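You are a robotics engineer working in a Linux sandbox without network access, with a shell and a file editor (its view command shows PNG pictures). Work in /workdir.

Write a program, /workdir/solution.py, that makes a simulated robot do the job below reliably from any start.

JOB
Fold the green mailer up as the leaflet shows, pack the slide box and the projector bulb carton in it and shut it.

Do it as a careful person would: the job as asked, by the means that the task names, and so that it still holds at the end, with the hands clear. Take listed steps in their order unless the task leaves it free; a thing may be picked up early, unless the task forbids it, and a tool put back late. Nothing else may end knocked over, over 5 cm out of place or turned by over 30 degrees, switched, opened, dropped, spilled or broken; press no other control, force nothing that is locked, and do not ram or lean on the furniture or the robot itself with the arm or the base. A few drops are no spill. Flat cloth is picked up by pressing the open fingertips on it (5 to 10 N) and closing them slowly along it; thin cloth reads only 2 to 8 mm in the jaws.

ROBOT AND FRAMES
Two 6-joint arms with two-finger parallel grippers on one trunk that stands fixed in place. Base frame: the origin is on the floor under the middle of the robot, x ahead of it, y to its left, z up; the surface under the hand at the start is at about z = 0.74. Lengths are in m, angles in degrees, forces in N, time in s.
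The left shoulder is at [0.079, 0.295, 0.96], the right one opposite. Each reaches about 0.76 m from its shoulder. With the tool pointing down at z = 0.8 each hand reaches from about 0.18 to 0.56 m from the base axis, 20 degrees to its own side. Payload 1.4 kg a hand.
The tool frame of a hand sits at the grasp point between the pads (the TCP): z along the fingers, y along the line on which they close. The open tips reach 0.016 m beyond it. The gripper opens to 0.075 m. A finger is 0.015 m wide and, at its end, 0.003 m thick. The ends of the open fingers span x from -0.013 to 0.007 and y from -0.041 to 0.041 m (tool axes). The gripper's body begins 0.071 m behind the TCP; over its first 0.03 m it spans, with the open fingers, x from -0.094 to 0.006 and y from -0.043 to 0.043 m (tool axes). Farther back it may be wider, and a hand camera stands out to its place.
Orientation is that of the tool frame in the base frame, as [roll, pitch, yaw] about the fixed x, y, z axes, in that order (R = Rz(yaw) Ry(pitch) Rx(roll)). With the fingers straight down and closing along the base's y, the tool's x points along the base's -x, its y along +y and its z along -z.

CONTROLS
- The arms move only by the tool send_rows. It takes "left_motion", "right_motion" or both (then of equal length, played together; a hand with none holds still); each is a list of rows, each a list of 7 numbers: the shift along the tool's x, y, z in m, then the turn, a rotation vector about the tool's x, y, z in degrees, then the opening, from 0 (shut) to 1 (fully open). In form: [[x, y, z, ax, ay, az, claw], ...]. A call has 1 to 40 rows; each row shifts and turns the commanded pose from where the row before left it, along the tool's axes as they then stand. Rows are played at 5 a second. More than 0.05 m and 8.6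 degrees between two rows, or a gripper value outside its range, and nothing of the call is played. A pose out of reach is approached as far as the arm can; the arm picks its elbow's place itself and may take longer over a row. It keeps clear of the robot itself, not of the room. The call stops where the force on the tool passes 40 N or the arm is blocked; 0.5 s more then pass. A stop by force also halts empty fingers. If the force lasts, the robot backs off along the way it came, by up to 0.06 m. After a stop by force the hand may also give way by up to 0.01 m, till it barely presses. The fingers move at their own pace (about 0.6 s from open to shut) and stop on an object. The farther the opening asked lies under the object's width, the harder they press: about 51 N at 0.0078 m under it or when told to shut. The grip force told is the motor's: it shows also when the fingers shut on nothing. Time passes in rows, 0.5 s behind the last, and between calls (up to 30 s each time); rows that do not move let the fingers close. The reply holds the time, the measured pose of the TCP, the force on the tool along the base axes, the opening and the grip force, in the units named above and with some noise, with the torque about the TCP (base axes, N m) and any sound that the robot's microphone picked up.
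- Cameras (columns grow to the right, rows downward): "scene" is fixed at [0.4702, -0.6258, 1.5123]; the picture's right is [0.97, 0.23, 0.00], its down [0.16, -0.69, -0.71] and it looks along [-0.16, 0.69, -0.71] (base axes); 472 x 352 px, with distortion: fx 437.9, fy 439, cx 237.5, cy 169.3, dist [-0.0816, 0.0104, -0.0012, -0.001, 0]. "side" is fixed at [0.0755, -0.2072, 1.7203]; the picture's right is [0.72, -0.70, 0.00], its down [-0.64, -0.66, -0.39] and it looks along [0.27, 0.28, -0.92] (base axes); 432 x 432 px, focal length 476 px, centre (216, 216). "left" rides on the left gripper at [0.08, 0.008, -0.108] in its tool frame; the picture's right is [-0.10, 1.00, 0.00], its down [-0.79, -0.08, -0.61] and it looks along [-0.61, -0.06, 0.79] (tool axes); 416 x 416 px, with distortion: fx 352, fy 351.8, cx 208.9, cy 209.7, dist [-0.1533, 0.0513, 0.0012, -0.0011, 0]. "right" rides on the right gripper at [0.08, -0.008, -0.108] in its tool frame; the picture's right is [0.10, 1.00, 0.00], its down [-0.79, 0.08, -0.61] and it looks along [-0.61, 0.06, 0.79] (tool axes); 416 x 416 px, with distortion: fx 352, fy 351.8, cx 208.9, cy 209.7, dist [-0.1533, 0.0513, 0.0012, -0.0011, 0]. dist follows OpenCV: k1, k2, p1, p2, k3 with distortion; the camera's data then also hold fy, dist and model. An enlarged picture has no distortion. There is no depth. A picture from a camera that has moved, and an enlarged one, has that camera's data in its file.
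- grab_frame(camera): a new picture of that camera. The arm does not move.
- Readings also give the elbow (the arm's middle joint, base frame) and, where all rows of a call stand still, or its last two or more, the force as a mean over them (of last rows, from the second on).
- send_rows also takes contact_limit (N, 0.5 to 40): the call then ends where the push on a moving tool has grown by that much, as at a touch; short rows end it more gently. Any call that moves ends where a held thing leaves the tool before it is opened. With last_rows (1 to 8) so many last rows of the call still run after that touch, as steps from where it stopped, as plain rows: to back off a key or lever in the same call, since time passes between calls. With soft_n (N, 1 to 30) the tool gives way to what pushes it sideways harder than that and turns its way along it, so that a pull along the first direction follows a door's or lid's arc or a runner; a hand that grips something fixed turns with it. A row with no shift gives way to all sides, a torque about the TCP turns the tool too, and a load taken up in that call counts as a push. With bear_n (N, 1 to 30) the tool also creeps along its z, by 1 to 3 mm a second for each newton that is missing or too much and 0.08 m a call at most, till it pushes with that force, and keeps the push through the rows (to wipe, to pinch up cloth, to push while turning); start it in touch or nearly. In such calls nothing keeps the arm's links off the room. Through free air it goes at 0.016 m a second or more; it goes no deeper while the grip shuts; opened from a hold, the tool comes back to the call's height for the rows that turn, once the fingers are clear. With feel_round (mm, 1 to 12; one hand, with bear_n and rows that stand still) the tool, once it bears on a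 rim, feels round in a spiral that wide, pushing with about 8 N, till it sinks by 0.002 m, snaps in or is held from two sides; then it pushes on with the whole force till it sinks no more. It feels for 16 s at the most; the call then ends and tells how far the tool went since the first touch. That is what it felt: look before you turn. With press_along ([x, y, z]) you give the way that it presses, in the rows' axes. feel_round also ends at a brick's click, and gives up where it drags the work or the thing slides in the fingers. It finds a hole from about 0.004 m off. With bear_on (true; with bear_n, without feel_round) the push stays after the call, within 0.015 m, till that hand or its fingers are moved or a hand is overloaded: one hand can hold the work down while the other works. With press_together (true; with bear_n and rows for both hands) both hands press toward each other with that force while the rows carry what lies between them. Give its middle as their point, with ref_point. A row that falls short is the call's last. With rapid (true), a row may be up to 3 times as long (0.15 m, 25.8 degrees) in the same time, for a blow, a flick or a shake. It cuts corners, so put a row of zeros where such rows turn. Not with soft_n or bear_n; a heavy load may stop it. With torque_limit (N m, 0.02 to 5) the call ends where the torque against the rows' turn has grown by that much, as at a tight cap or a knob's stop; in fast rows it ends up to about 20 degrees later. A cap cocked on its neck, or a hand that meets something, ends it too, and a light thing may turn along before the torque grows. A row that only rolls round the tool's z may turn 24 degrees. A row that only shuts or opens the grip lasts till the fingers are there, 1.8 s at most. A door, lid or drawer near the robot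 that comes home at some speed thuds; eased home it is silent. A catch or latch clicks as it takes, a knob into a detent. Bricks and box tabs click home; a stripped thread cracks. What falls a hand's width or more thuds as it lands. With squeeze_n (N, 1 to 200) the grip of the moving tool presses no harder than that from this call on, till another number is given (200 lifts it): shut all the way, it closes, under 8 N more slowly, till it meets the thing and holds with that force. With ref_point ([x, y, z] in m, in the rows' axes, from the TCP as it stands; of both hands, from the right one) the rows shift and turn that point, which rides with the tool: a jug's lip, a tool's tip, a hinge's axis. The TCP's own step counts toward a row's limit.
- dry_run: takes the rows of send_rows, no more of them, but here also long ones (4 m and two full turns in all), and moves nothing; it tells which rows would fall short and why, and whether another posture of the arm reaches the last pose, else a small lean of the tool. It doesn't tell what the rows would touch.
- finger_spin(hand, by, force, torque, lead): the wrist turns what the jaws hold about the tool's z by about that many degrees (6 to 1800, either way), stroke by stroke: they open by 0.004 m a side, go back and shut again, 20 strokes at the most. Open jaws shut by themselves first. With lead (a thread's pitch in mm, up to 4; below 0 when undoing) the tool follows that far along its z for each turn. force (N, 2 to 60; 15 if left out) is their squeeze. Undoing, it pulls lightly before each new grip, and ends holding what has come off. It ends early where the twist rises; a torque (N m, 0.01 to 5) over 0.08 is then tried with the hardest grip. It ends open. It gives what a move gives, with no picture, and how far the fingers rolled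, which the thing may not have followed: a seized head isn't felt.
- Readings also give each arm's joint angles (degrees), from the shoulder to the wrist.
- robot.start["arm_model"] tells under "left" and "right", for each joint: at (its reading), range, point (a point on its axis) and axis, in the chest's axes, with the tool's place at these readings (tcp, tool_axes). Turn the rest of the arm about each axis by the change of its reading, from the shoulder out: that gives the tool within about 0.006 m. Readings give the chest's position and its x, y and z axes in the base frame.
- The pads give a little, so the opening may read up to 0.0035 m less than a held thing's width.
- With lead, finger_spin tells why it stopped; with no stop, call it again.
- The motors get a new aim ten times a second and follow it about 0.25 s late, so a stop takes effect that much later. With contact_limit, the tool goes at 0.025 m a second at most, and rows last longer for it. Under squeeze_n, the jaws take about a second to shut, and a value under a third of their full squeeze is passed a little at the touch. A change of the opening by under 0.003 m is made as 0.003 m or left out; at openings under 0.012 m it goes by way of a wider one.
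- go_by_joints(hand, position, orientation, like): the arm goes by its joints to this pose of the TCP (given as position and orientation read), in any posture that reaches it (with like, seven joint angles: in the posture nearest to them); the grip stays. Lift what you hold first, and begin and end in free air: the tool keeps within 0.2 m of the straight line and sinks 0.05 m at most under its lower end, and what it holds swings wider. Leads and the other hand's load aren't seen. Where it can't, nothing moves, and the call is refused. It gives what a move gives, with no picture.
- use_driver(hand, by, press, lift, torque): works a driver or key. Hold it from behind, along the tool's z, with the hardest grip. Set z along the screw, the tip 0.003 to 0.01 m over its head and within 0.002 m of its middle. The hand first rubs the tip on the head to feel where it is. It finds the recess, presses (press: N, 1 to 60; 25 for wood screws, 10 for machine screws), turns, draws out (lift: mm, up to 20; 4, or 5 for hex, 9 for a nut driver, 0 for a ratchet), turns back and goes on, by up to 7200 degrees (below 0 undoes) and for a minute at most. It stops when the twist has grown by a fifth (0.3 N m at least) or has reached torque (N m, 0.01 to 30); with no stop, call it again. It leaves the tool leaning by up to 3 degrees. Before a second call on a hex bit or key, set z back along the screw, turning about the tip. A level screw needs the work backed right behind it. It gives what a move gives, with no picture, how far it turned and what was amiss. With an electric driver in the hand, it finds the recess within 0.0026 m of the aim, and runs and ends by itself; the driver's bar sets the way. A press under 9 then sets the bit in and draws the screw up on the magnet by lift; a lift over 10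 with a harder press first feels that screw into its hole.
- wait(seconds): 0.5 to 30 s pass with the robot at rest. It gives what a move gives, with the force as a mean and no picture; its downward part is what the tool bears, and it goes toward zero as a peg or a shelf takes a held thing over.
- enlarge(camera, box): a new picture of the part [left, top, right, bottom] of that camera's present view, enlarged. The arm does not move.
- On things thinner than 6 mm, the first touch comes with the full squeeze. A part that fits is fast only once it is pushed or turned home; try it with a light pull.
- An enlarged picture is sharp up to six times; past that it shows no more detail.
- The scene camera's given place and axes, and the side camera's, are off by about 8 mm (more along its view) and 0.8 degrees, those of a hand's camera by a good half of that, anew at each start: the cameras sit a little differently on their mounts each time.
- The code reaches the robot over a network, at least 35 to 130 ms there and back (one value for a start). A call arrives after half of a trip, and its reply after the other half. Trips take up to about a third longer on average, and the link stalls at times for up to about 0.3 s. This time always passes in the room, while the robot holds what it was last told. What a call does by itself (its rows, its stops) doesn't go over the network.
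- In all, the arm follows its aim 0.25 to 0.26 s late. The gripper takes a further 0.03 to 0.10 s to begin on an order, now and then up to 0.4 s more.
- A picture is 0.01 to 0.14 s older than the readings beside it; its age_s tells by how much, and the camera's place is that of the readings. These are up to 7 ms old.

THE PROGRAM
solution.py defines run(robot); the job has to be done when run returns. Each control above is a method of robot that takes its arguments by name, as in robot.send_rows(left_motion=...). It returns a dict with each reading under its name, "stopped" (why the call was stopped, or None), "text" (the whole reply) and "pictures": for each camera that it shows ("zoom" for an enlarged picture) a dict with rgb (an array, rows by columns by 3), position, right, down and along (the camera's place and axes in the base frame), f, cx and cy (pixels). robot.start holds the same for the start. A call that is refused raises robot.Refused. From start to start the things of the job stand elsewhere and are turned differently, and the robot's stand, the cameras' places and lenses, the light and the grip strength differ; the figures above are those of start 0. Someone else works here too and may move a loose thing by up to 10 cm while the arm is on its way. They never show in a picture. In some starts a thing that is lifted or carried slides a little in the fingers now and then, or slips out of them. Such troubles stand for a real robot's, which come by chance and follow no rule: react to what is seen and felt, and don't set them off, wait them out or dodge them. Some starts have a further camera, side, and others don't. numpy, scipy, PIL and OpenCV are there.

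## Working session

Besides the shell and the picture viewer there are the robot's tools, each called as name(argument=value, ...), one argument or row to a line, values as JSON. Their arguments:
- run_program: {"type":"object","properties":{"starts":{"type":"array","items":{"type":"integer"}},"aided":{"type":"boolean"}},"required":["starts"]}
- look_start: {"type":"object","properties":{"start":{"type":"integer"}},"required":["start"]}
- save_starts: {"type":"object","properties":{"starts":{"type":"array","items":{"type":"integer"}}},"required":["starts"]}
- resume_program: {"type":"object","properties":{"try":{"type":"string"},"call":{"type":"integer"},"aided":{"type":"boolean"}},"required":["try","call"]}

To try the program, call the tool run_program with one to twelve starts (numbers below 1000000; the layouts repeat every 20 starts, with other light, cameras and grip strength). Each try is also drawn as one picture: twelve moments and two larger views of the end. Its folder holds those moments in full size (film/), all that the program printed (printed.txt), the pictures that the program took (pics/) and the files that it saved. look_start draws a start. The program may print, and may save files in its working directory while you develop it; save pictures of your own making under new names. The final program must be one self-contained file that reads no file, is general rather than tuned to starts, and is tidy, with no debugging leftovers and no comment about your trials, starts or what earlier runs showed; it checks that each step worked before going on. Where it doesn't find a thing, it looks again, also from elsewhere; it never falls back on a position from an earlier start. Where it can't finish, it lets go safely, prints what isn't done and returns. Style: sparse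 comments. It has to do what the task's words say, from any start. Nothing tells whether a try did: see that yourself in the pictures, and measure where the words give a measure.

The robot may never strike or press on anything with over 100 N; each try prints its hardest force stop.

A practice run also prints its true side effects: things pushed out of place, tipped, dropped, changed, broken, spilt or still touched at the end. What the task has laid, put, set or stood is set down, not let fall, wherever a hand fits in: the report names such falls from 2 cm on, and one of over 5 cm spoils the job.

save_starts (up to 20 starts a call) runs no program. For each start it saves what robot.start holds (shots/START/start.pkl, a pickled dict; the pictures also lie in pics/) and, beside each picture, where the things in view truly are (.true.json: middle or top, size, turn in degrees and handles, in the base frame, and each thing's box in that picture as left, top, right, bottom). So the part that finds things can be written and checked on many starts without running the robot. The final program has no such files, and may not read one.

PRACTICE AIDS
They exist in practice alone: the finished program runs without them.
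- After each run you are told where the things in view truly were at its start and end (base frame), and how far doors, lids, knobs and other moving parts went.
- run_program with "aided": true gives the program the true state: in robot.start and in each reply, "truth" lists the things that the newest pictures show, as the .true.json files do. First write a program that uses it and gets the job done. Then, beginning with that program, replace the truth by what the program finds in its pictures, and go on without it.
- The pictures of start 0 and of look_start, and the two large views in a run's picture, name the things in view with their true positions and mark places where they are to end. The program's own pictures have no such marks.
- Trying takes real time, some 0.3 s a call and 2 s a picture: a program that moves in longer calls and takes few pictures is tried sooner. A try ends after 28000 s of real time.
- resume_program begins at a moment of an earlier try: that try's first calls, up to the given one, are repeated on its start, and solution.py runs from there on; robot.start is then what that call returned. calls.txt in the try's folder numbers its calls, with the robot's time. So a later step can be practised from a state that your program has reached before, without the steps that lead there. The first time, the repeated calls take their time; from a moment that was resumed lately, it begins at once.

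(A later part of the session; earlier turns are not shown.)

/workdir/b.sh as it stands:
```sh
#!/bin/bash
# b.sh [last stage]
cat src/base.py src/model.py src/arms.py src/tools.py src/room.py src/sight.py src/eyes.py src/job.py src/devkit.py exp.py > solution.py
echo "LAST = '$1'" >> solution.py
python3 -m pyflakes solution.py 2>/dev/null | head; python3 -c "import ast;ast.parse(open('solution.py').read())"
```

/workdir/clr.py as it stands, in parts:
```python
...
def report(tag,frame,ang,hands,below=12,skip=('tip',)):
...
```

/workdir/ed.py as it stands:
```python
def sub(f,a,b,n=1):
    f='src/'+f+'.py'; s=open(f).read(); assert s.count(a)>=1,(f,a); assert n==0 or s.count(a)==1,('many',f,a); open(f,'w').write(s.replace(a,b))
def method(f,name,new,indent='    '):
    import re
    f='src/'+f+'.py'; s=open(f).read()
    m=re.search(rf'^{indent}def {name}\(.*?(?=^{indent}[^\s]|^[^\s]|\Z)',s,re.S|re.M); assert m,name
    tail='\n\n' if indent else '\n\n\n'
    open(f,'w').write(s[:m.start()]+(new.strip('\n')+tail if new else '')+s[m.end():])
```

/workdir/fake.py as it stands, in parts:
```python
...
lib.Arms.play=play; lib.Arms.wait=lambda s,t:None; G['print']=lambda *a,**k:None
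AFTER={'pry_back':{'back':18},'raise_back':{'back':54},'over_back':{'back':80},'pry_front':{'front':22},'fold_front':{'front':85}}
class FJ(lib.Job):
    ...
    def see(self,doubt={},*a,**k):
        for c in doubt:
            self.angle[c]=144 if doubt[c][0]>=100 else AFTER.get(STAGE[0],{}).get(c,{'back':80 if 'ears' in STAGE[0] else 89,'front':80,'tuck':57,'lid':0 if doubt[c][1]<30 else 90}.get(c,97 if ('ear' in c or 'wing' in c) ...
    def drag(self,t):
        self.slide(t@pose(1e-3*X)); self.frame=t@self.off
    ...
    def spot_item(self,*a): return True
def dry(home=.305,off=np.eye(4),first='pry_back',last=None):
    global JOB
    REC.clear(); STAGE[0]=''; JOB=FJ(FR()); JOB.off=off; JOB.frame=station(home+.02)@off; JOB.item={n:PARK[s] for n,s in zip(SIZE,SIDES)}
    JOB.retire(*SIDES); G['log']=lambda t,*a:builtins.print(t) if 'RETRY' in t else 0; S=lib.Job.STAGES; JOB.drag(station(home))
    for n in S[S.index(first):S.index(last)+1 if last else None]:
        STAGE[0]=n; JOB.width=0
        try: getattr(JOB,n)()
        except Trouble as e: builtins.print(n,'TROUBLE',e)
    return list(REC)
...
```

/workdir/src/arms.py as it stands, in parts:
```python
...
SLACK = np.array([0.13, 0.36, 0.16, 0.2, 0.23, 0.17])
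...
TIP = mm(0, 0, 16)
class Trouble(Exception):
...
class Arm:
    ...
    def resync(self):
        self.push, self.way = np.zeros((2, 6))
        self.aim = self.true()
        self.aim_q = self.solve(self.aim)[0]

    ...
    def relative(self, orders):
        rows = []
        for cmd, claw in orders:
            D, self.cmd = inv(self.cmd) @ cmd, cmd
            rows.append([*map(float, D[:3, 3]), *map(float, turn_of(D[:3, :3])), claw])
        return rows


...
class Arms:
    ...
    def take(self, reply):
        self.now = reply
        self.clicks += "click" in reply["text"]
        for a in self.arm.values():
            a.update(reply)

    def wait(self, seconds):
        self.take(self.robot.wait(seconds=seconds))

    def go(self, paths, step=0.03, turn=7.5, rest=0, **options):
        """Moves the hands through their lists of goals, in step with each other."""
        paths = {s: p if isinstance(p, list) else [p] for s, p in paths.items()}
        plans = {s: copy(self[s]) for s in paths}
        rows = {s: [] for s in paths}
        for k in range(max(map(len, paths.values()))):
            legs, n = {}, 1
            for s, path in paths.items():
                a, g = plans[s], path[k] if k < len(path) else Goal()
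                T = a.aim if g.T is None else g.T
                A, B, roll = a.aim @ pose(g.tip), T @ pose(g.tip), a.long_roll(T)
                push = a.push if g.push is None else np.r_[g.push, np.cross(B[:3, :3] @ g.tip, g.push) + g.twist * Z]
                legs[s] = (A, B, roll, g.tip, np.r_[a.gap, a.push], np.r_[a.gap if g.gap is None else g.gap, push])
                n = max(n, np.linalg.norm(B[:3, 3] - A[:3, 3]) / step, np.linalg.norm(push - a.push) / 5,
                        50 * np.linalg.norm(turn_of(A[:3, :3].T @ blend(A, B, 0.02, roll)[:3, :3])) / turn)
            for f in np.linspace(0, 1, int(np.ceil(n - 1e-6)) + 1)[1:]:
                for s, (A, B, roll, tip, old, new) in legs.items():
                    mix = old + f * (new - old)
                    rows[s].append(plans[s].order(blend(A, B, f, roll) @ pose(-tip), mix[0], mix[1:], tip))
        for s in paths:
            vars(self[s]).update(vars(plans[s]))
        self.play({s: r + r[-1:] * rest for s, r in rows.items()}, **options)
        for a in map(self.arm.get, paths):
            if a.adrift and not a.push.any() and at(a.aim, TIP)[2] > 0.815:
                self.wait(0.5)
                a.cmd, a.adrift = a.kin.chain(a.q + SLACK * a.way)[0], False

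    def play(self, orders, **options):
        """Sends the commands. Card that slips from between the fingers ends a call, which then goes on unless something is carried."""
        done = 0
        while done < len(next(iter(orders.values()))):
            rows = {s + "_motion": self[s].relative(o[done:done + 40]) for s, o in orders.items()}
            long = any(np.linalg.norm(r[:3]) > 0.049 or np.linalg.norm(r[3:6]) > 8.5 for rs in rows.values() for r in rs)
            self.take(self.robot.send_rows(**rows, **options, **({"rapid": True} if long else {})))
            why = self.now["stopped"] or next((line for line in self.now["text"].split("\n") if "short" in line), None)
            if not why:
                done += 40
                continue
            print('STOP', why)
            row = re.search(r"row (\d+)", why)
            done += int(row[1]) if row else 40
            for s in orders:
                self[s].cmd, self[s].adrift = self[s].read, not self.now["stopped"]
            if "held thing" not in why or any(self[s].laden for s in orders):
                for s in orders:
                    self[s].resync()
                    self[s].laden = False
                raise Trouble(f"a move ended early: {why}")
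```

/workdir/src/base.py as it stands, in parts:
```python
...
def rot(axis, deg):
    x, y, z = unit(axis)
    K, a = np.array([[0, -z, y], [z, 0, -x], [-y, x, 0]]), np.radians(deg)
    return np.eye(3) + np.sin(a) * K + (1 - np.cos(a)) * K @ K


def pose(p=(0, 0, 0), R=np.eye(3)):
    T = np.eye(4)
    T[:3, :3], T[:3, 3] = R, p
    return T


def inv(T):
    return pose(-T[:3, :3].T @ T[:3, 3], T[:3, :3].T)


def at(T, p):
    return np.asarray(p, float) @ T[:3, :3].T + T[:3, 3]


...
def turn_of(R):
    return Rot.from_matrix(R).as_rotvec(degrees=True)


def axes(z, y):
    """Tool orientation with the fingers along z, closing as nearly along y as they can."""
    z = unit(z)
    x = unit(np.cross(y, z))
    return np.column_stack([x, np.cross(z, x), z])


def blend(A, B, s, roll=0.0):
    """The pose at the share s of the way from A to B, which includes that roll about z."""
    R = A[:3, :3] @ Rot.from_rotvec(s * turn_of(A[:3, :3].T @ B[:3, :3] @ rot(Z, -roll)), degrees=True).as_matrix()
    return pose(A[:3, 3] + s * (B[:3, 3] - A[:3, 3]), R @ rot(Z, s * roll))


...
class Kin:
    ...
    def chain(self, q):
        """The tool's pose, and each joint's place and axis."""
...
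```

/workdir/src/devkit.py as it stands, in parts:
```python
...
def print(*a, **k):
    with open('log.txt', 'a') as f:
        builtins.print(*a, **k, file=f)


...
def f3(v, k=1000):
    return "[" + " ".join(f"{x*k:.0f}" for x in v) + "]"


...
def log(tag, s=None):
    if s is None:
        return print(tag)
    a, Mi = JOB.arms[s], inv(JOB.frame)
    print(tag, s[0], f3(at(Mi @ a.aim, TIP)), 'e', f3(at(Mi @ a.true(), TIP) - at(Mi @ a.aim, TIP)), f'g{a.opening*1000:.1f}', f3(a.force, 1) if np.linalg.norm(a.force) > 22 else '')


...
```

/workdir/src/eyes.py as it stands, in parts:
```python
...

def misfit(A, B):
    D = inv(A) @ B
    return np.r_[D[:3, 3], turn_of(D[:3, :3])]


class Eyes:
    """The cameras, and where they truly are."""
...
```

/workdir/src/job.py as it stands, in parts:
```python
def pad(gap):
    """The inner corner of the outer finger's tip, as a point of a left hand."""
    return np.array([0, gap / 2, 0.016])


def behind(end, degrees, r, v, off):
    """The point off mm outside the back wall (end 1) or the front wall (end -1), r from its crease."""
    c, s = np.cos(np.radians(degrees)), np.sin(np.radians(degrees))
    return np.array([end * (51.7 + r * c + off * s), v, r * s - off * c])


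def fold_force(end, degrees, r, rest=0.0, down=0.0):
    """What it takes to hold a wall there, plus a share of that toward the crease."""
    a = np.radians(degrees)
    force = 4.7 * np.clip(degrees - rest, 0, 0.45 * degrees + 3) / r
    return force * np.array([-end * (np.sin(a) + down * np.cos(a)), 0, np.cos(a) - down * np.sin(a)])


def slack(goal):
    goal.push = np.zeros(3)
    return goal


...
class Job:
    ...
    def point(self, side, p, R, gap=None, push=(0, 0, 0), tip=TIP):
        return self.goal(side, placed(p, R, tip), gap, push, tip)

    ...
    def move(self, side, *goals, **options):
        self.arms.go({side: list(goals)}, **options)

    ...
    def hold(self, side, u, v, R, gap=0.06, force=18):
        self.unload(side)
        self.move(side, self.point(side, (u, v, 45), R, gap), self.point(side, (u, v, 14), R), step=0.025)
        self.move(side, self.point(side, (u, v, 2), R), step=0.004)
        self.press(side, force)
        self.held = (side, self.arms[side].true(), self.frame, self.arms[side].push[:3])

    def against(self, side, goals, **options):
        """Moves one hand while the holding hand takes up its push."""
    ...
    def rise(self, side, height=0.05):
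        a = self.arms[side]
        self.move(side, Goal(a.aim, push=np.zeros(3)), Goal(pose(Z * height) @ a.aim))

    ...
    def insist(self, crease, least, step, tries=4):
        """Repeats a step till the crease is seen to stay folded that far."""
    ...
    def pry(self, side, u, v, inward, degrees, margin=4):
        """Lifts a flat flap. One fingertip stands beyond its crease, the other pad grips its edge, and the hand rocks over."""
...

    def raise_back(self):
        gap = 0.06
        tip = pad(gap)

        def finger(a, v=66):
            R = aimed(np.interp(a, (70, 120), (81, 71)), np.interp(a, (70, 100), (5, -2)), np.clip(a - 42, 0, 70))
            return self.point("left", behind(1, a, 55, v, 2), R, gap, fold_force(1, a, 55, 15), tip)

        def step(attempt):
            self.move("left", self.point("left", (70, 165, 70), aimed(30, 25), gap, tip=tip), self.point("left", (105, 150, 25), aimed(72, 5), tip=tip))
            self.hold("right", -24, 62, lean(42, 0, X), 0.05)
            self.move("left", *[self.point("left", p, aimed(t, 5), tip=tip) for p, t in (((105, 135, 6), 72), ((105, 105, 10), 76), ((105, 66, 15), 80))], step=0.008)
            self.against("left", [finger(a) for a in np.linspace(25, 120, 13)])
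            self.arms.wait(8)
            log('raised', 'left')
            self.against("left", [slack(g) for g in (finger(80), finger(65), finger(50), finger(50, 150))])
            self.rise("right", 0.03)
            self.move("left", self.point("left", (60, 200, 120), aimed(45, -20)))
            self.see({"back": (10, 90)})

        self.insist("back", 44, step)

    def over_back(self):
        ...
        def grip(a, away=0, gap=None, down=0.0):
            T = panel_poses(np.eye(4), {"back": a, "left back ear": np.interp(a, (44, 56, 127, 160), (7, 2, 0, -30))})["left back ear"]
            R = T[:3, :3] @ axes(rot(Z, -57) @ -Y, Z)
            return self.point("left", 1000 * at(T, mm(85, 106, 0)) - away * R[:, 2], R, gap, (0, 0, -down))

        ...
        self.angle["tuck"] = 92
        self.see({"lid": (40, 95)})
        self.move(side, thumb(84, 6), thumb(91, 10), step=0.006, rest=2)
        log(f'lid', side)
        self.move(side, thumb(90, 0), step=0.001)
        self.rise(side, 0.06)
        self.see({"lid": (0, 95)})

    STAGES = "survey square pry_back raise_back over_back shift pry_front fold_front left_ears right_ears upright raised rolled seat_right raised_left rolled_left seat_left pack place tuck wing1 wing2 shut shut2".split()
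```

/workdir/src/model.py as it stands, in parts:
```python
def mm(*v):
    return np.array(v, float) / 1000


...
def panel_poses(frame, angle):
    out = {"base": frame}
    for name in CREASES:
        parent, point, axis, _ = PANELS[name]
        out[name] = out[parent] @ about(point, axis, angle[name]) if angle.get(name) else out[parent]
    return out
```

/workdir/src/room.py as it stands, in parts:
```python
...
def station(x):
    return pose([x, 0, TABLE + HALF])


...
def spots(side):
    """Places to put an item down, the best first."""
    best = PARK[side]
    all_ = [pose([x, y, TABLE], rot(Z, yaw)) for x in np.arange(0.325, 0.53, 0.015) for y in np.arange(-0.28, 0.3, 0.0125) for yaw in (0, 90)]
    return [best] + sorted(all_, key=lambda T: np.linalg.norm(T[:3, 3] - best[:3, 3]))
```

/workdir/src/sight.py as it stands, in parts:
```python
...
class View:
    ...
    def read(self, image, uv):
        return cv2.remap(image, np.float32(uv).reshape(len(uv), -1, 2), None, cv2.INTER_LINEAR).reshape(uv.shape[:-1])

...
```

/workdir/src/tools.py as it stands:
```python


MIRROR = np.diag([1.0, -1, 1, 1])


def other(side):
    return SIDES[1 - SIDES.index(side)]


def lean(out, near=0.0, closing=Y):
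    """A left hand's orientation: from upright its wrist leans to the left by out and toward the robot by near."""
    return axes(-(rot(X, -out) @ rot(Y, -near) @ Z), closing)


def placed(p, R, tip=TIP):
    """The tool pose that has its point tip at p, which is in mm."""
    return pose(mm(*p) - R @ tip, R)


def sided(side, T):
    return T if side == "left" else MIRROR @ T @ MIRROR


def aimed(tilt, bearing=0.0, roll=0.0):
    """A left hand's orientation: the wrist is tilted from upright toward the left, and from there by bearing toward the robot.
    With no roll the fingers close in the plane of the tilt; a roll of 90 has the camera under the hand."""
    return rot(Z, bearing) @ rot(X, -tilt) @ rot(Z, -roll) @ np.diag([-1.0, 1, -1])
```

```bash
cd /workdir && python3 - <<'E'
from ed import *
method('arms','play','''
    def play(self, orders, **options):
        """Sends the commands. A call that ends because a row falls a little short, or because card slips from the fingers, goes on."""
        while all(orders.values()):
            passed = {s: [self[s].cmd] + [cmd for cmd, _ in o] for s, o in orders.items()}
            rows = {s + "_motion": self[s].relative(o[:40]) for s, o in orders.items()}
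            long = any(np.linalg.norm(r[:3]) > 0.049 or np.linalg.norm(r[3:6]) > 8.5 for rs in rows.values() for r in rs)
            self.take(self.robot.send_rows(**rows, **options, **({"rapid": True} if long else {})))
            stopped, done = self.now["stopped"], 40
            shorts = re.findall(r"(left|right) hand out of reach.*?row (\\d+).*?short by ([\\d.]+) m and ([\\d.]+)", self.now["text"])
            if stopped:
                print('STOP', stopped)
                row = re.search(r"row (\\d+)", stopped)
                done, fatal = int(row[1]) if row else 40, "held thing" not in stopped or any(self[s].laden for s in orders)
                for s in orders:
                    self[s].cmd, self[s].adrift = self[s].read, True
            elif shorts:
                print('SHORT', [l[60:] for l in self.now["text"].split("\\n") if "short" in l])
                done, fatal = int(shorts[0][1]), any(float(m) > 0.02 or float(deg) > 12 for *_, m, deg in shorts)
                for s in orders:
                    self[s].cmd = passed[s][done]
                for s, _, m, deg in shorts:
                    step = np.linalg.norm(misfit(*passed[s][done - 1:done + 1]).reshape(2, 3), axis=1) @ (500, 1)
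                    self[s].cmd, self[s].adrift = blend(self[s].cmd, passed[s][done - 1], min(1, (500 * float(m) + float(deg)) / (step + 1e-6))), True
            if (stopped or shorts) and fatal:
                for s in orders:
                    self[s].resync()
                    self[s].laden = False
                raise Trouble(f"a move ended early: {stopped or 'out of reach'}")
            orders = {s: o[done:] for s, o in orders.items()}
''')
sub('arms','''at(a.aim, TIP)[2] > 0.815:
                self.wait(0.5)
''','''at(a.aim, TIP)[2] > 0.785:
                self.wait(0.5)
                print('drift', f3(misfit(a.cmd, a.kin.chain(a.q + SLACK * a.way)[0]) * np.repeat((1000, 1), 3), 1))
''')
sub('eyes','''def misfit(A, B):
    D = inv(A) @ B
    return np.r_[D[:3, 3], turn_of(D[:3, :3])]


''','')
sub('base','''def axes(z, y):''','''def misfit(A, B):
    D = inv(A) @ B
    return np.r_[D[:3, 3], turn_of(D[:3, :3])]


def axes(z, y):''')
sub('job','-23 * Z','-21 * Z')
E
cat > q5.py <<'E'
from clr import *
exec(open('src/tools.py').read())
def grip(F,a,ear,beta,r=88,v=100,gap=.024,flip=1):
    ang={"back":a,"left back ear":ear}
    T=panel_poses(np.eye(4),ang)["left back ear"]
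    R=T[:3,:3]@axes(rot(Z,-beta)@-Y,flip*Z)
    return F@placed(1000*at(T,mm(r,v,0)),R),ang
for x in (.265,.305):
  F=pose([x,0,.7415])
  for flip in (1,-1):
    for beta in (-10,10):
      for a,e in ((0,26),(8,22),(30,15),(55,15),(70,15)):
        T,ang=grip(F,a,e,beta,flip=flip); report(f'x{x} f{flip} b{beta} a{a}',F,ang,{'left':(T,.003)},below=12,skip=('tip',))
E
python3 q5.py | sed 's#finger/Lback ear:-\?[0-9]*##'
```

```text
x0.265 f1 b-10 a0 | l q[12, 50, 154, -64, 34, -140] sp-22 rail/table:-5  finger/table:4
x0.265 f1 b-10 a8 | l q[11, 61, 155, -85, 32, -138] sp-20 rail/table:-21 finger/table:-5 
x0.265 f1 b-10 a30 | l q[10, 84, 147, -124, 27, -138] sp-36 rail/table:-54 finger/table:-36 box/table:-25 cyl/table:-16 m5/table:-8 j4/plate:-1 fore/plate:-1  j4/table:12 fore/table:12
x0.265 f1 b-10 a55 | l q[10, 96, 137, -143, 28, -147] sp-55 rail/table:-72 finger/table:-57 box/table:-54 j4/table:-36 fore/table:-36 m5/table:-35 cyl/table:-34 
x0.265 f1 b-10 a70 | l q[10, 101, 130, -150, 28, -152] sp-62 rail/table:-78 box/table:-68 finger/table:-66 j4/table:-65 fore/table:-65 m5/table:-51 cyl/table:-50  cam/table:4
x0.265 f1 b10 a0 | l q[7, 46, 128, 15, 26, 175] sp-57  rail/table:2 finger/table:5
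x0.265 f1 b10 a8 | l q[6, 47, 132, 5, 23, 171] sp-53 rail/table:-5  finger/table:8
x0.265 f1 b10 a30 | l q[5, 51, 139, -20, 18, 162] sp-44 rail/table:-33 finger/table:-18  box/table:1 cyl/table:8
x0.265 f1 b10 a55 | l q[5, 58, 149, -61, 20, 161] sp-43 rail/table:-43 finger/table:-33 box/table:-17  cyl/table:1
x0.265 f1 b10 a70 | l q[5, 67, 151, -84, 21, 159] sp-41 rail/table:-47 finger/table:-41 box/table:-28 cyl/table:-6  m5/table:10
x0.265 f-1 b-10 a0 | l q[6, 47, 134, -33, 31, 31] sp29  rail/table:2 finger/table:5
x0.265 f-1 b-10 a8 | l q[5, 50, 139, -50, 27, 33] sp25 rail/table:-2  finger/table:7
x0.265 f-1 b-10 a30 | l q[4, 61, 143, -94, 22, 38] sp-6 cam/table:-32 rail/table:-5  finger/table:12
x0.265 f-1 b-10 a55 | l q[5, 72, 146, -128, 23, 33] sp-40 cam/table:-64  rail/table:5
x0.265 f-1 b-10 a70 | l q[5, 80, 145, -146, 23, 30] sp-58 cam/table:-79  rail/table:9
x0.265 f-1 b10 a0 | l q[7, 56, 103, 28, 26, -4] sp24 rail/table:-5  finger/table:4
x0.265 f-1 b10 a8 | l q[7, 53, 109, 19, 23, -7] sp21  rail/table:2 finger/table:8
x0.265 f-1 b10 a30 | l q[6, 46, 124, -4, 18, -14] sp16 cam/table:-1  rail/table:9 finger/Lwing:10
x0.265 f-1 b10 a55 | l q[7, 39, 143, -40, 21, -15] sp19 cam/table:-20  finger/Lwing:10
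x0.265 f-1 b10 a70 | l q[8, 40, 153, -64, 23, -17] sp21 cam/table:-32  finger/Lwing:10
x0.305 f1 b-10 a0 | l q[10, 48, 146, -51, 33, -142] sp-24 rail/table:-5  finger/table:4
x0.305 f1 b-10 a8 | l q[10, 56, 147, -71, 30, -141] sp-23 rail/table:-21 finger/table:-5 
x0.305 f1 b-10 a30 | l q[8, 78, 141, -111, 26, -139] sp-23 rail/table:-54 finger/table:-36 box/table:-25 cyl/table:-16 m5/table:-8 
x0.305 f1 b-10 a55 | l q[8, 90, 133, -132, 26, -147] sp-44 rail/table:-72 finger/table:-57 box/table:-54 j4/table:-36 fore/table:-36 m5/table:-35 cyl/table:-34 
x0.305 f1 b-10 a70 | l q[8, 96, 125, -141, 26, -152] sp-53 rail/table:-78 box/table:-68 finger/table:-66 j4/table:-66 fore/table:-66 m5/table:-51 cyl/table:-50  cam/table:4
x0.305 f1 b10 a0 | l q[6, 50, 117, 24, 26, 173] sp-55  rail/table:2 finger/table:5
x0.305 f1 b10 a8 | l q[5, 50, 121, 14, 23, 169] sp-51 rail/table:-5  finger/table:8
x0.305 f1 b10 a30 | l q[4, 53, 129, -10, 18, 160] sp-42 rail/table:-33 finger/table:-18  box/table:1 cyl/table:8
x0.305 f1 b10 a55 | l q[4, 56, 140, -48, 20, 159] sp-41 rail/table:-43 finger/table:-33 box/table:-17  cyl/table:1
x0.305 f1 b10 a70 | l q[4, 62, 143, -71, 21, 157] sp-39 rail/table:-47 finger/table:-41 box/table:-28 cyl/table:-6  m5/table:10
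x0.305 f-1 b-10 a0 | l q[6, 49, 124, -24, 30, 30] sp28  rail/table:2 finger/table:5
x0.305 f-1 b-10 a8 | l q[5, 51, 129, -41, 27, 32] sp25 rail/table:-2  finger/table:7
x0.305 f-1 b-10 a30 | l q[4, 60, 135, -83, 21, 37] sp5 cam/table:-32 rail/table:-5  finger/table:12
x0.305 f-1 b-10 a55 | l q[4, 68, 139, -117, 22, 33] sp-29 cam/table:-64  rail/table:5
x0.305 f-1 b-10 a70 | l q[4, 75, 138, -135, 22, 30] sp-47 cam/table:-79  rail/table:9
x0.305 f-1 b10 a0 | l q[7, 62, 90, 38, 26, -5] sp24 rail/table:-5  finger/table:4
x0.305 f-1 b10 a8 | l q[6, 58, 96, 29, 23, -8] sp21  rail/table:2 finger/table:8
x0.305 f-1 b10 a30 | l q[5, 50, 112, 5, 18, -16] sp16 cam/table:-1  rail/table:9 finger/Lwing:10
x0.305 f-1 b10 a55 | l q[6, 41, 133, -30, 21, -17] sp19 cam/table:-20  finger/Lwing:10
x0.305 f-1 b10 a70 | l q[7, 41, 144, -54, 23, -18] sp21 cam/table:-32  finger/Lwing:10
```

```bash
cd /workdir && python3 - <<'E'
from ed import *
method('job','pry_back','''
    def pry_back(self, attempt):
        if not self.arms["right"].push.any():
            self.hold("right", 10, 150, lean(15, 0, X), 0, 6)
            self.see()
        self.pry("left", 113 - self.angle["back"] / 8, (108, 110, 106, 112)[attempt % 4], -X, np.interp(self.frame[0, 3], (0.26, 0.285), (39, 48)))
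        self.see({"back": (0, 50), "left back ear": (0, 20)})

    def lift_back(self):
        """A finger slips under the ear and lifts the back wall, as far as the holding hand leaves it room."""
        gap, room = 0.06, self.frame[0, 3] > 0.29
        tip, most = pad(gap), 120 if room else 70

        def finger(a, v=66):
            R = aimed(np.interp(a, (70, 120), (81, 71)), np.interp(a, (70, 100), (5, -2)), np.clip(a - 42, 0, 70))
            return self.point("left", behind(1, a, 55, v, 2), R, gap, fold_force(1, a, 55, 15), tip)

        def wedge(p, tilt, push=(0, 0, 0)):
            return self.point("left", p, aimed(tilt, 5), gap, push, tip)

        self.move("left", self.point("left", (70, 165, 70), aimed(30, 25), gap, tip=tip), wedge((92, 150, 25), 69))
        self.hold("right", -24 if room else 268 - 1000 * self.frame[0, 3], 62, lean(42, 0, X), 0.05)
        self.move("left", wedge((92, 142, 1), 69), wedge((92, 140, 1), 69, (0, 0, -1.5)), wedge((92, 110, 1), 69, (0, -1.5, -1.5)), wedge((92, 90, 4), 69, (0, -2, 0)), step=0.008)
        log('wedged', 'left')
        self.against("left", [wedge((92, 88, 12), 71, (0, -1, 2)), wedge((92, 86, 20), 75, (0, -1, 2.5))] + [finger(a) for a in np.linspace(27, most, most // 9)])
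        self.arms.wait(8)
        log('raised', 'left')
        self.against("left", [slack(finger(*k)) for k in ((0.66 * most,), (0.54 * most,), (0.42 * most,), (0.42 * most, 150))])
        self.rise("right", 0.03)
        self.move("left", self.point("left", (60, 200, 120), aimed(45, -20)))
        self.see({"back": (0, 90)})
''')
method('job','raise_back','''
    def raise_back(self):
        def step(attempt):
            if self.angle["back"] < 12:
                self.pry_back(attempt)
            if self.angle["back"] > 20 and self.frame[0, 3] < 0.29:
                self.drag(station(0.305))
            edge = at(panel_poses(np.eye(4), self.angle)["left back ear"], mm(92, 127, 0))[2]
            log(f'edge {1000 * edge:.0f}')
            if edge > 0.005:
                self.lift_back()

        self.insist("back", 44, step, 9)
''')
sub('job','survey square pry_back raise_back','survey square raise_back')
sub('room','np.arange(0.325, 0.53, 0.015) for y in np.arange(-0.28, 0.3, 0.0125) for yaw in (0, 90)]','np.arange(0.325, 0.5, 0.015) for y in np.arange(-0.28, 0.3, 0.0125) for yaw in (0, 90) if x < 0.48 or yaw]')
E
python3 - <<'E'
s=open('/workdir/fake.py').read()
s=s.replace("first='pry_back'","first='raise_back'")
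s=s.replace("            self.angle[c]=144","            if STAGE[0]=='raise_back':\n                self.angle[c]=0 if c!='back' else 8 if doubt[c][1]==50 else 54 if self.frame[0,3]>.29 else 30; continue\n            self.angle[c]=144")
open('/workdir/fake.py','w').write(s)
E
python3 fake.py; cat > q5.py <<'E'
from clr import *
exec(open('src/tools.py').read())
F=pose([.27,0,.7415]); tip=np.array([0,.03,.016])
for p,t,a,e in (((92,140,1),69,0,8),((92,110,1),69,0,10),((92,90,4),69,3,20),((92,88,12),71,13,20),((92,86,20),75,24,20),((101,66,24),81,27,8)):
    report(str(p),F,{'back':a,'left back ear':e},{'left':(F@placed(p,aimed(t,5),tip),.06),'right':(F@sided('right',placed((-2,62,2),lean(42,0,X))),.05)},below=8,skip=())
E
python3 q5.py | sed 's/| r q.*LR/LR/'
```

```text
2125
0.27 raise_back 324 spare 7 lean 0 plate 25
0.27 over_back 97 spare 7 lean 0 plate 52
0.27 fold_front 79 spare 4 lean 0 plate 8
0.27 upright 64 spare 2 lean 1 plate 85
0.27 tuck 99 spare 8 lean 0 plate 96
0.27 wing1 86 spare 2 lean 3 plate 77
0.27 wing2 123 spare 2 lean 3 plate 75
1984
0.305 raise_back 183 spare 7 lean 0 plate 44
0.305 over_back 97 spare 7 lean 0 plate 52
0.305 fold_front 79 spare 4 lean 0 plate 8
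0.305 upright 64 spare 2 lean 1 plate 85
0.305 tuck 99 spare 8 lean 0 plate 96
0.305 wing1 86 spare 2 lean 3 plate 77
0.305 wing2 123 spare 2 lean 3 plate 75
[(0, 'survey'), (1, 'square'), (2, 'raise_back'), (3, 'over_back'), (4, 'shift'), (5, 'pry_front'), (6, 'fold_front'), (7, 'left_ears'), (8, 'right_ears'), (9, 'upright'), (10, 'raised'), (11, 'rolled'), (12, 'seat_right'), (13, 'raised_left'), (14, 'rolled_left'), (15, 'seat_left'), (16, 'pack'), (17, 'place'), (18, 'tuck'), (19, 'wing1'), (20, 'wing2'), (21, 'shut'), (22, 'shut2')]
(92, 140, 1) | l q[0, 47, 122, -1, 21, 12] sp19 tip/table:-3 finger/table:-2 rail/table:3 LR tip/finger:167
(92, 110, 1) | l q[5, 47, 126, -17, 23, 25] sp21 tip/table:-3 finger/table:-2 finger/Lback ear:-1 tip/Lback ear:1 rail/table:3 LR tip/finger:140
(92, 90, 4) | l q[8, 47, 127, -25, 25, 33] sp23 finger/Lback ear:-1 tip/Lback ear:-0 tip/table:0 finger/table:1 rail/table:6 LR tip/finger:122
(92, 88, 12) | l q[8, 47, 128, -28, 23, 35] sp21 tip/Lback ear:-2 finger/Lback ear:-2 tip/back:7 LR tip/finger:119
(92, 86, 20) | l q[7, 48, 129, -36, 19, 40] sp17 tip/Lback ear:-3 finger/Lback ear:-2 tip/back:5 LR tip/finger:119
(101, 66, 24) | l q[9, 55, 128, -61, 17, 58] sp15 finger/Lback ear:-5 finger/back:-4 tip/back:-4 tip/lid:3 finger/Lwing:4 tip/Lback ear:5 tip/Lwing:5 finger/lid:6 LR tip/finger:110
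```

```bash
cd /workdir && python3 - <<'E'
from ed import *
sub('job','wedge((92,','wedge((95,',0)
sub('job','mm(92, 127, 0))[2]','mm(95, 127, 0))[2]')
sub('job','if edge > 0.005:','if edge > 0.0037:')
E
./b.sh
```

```text
(no output)
```

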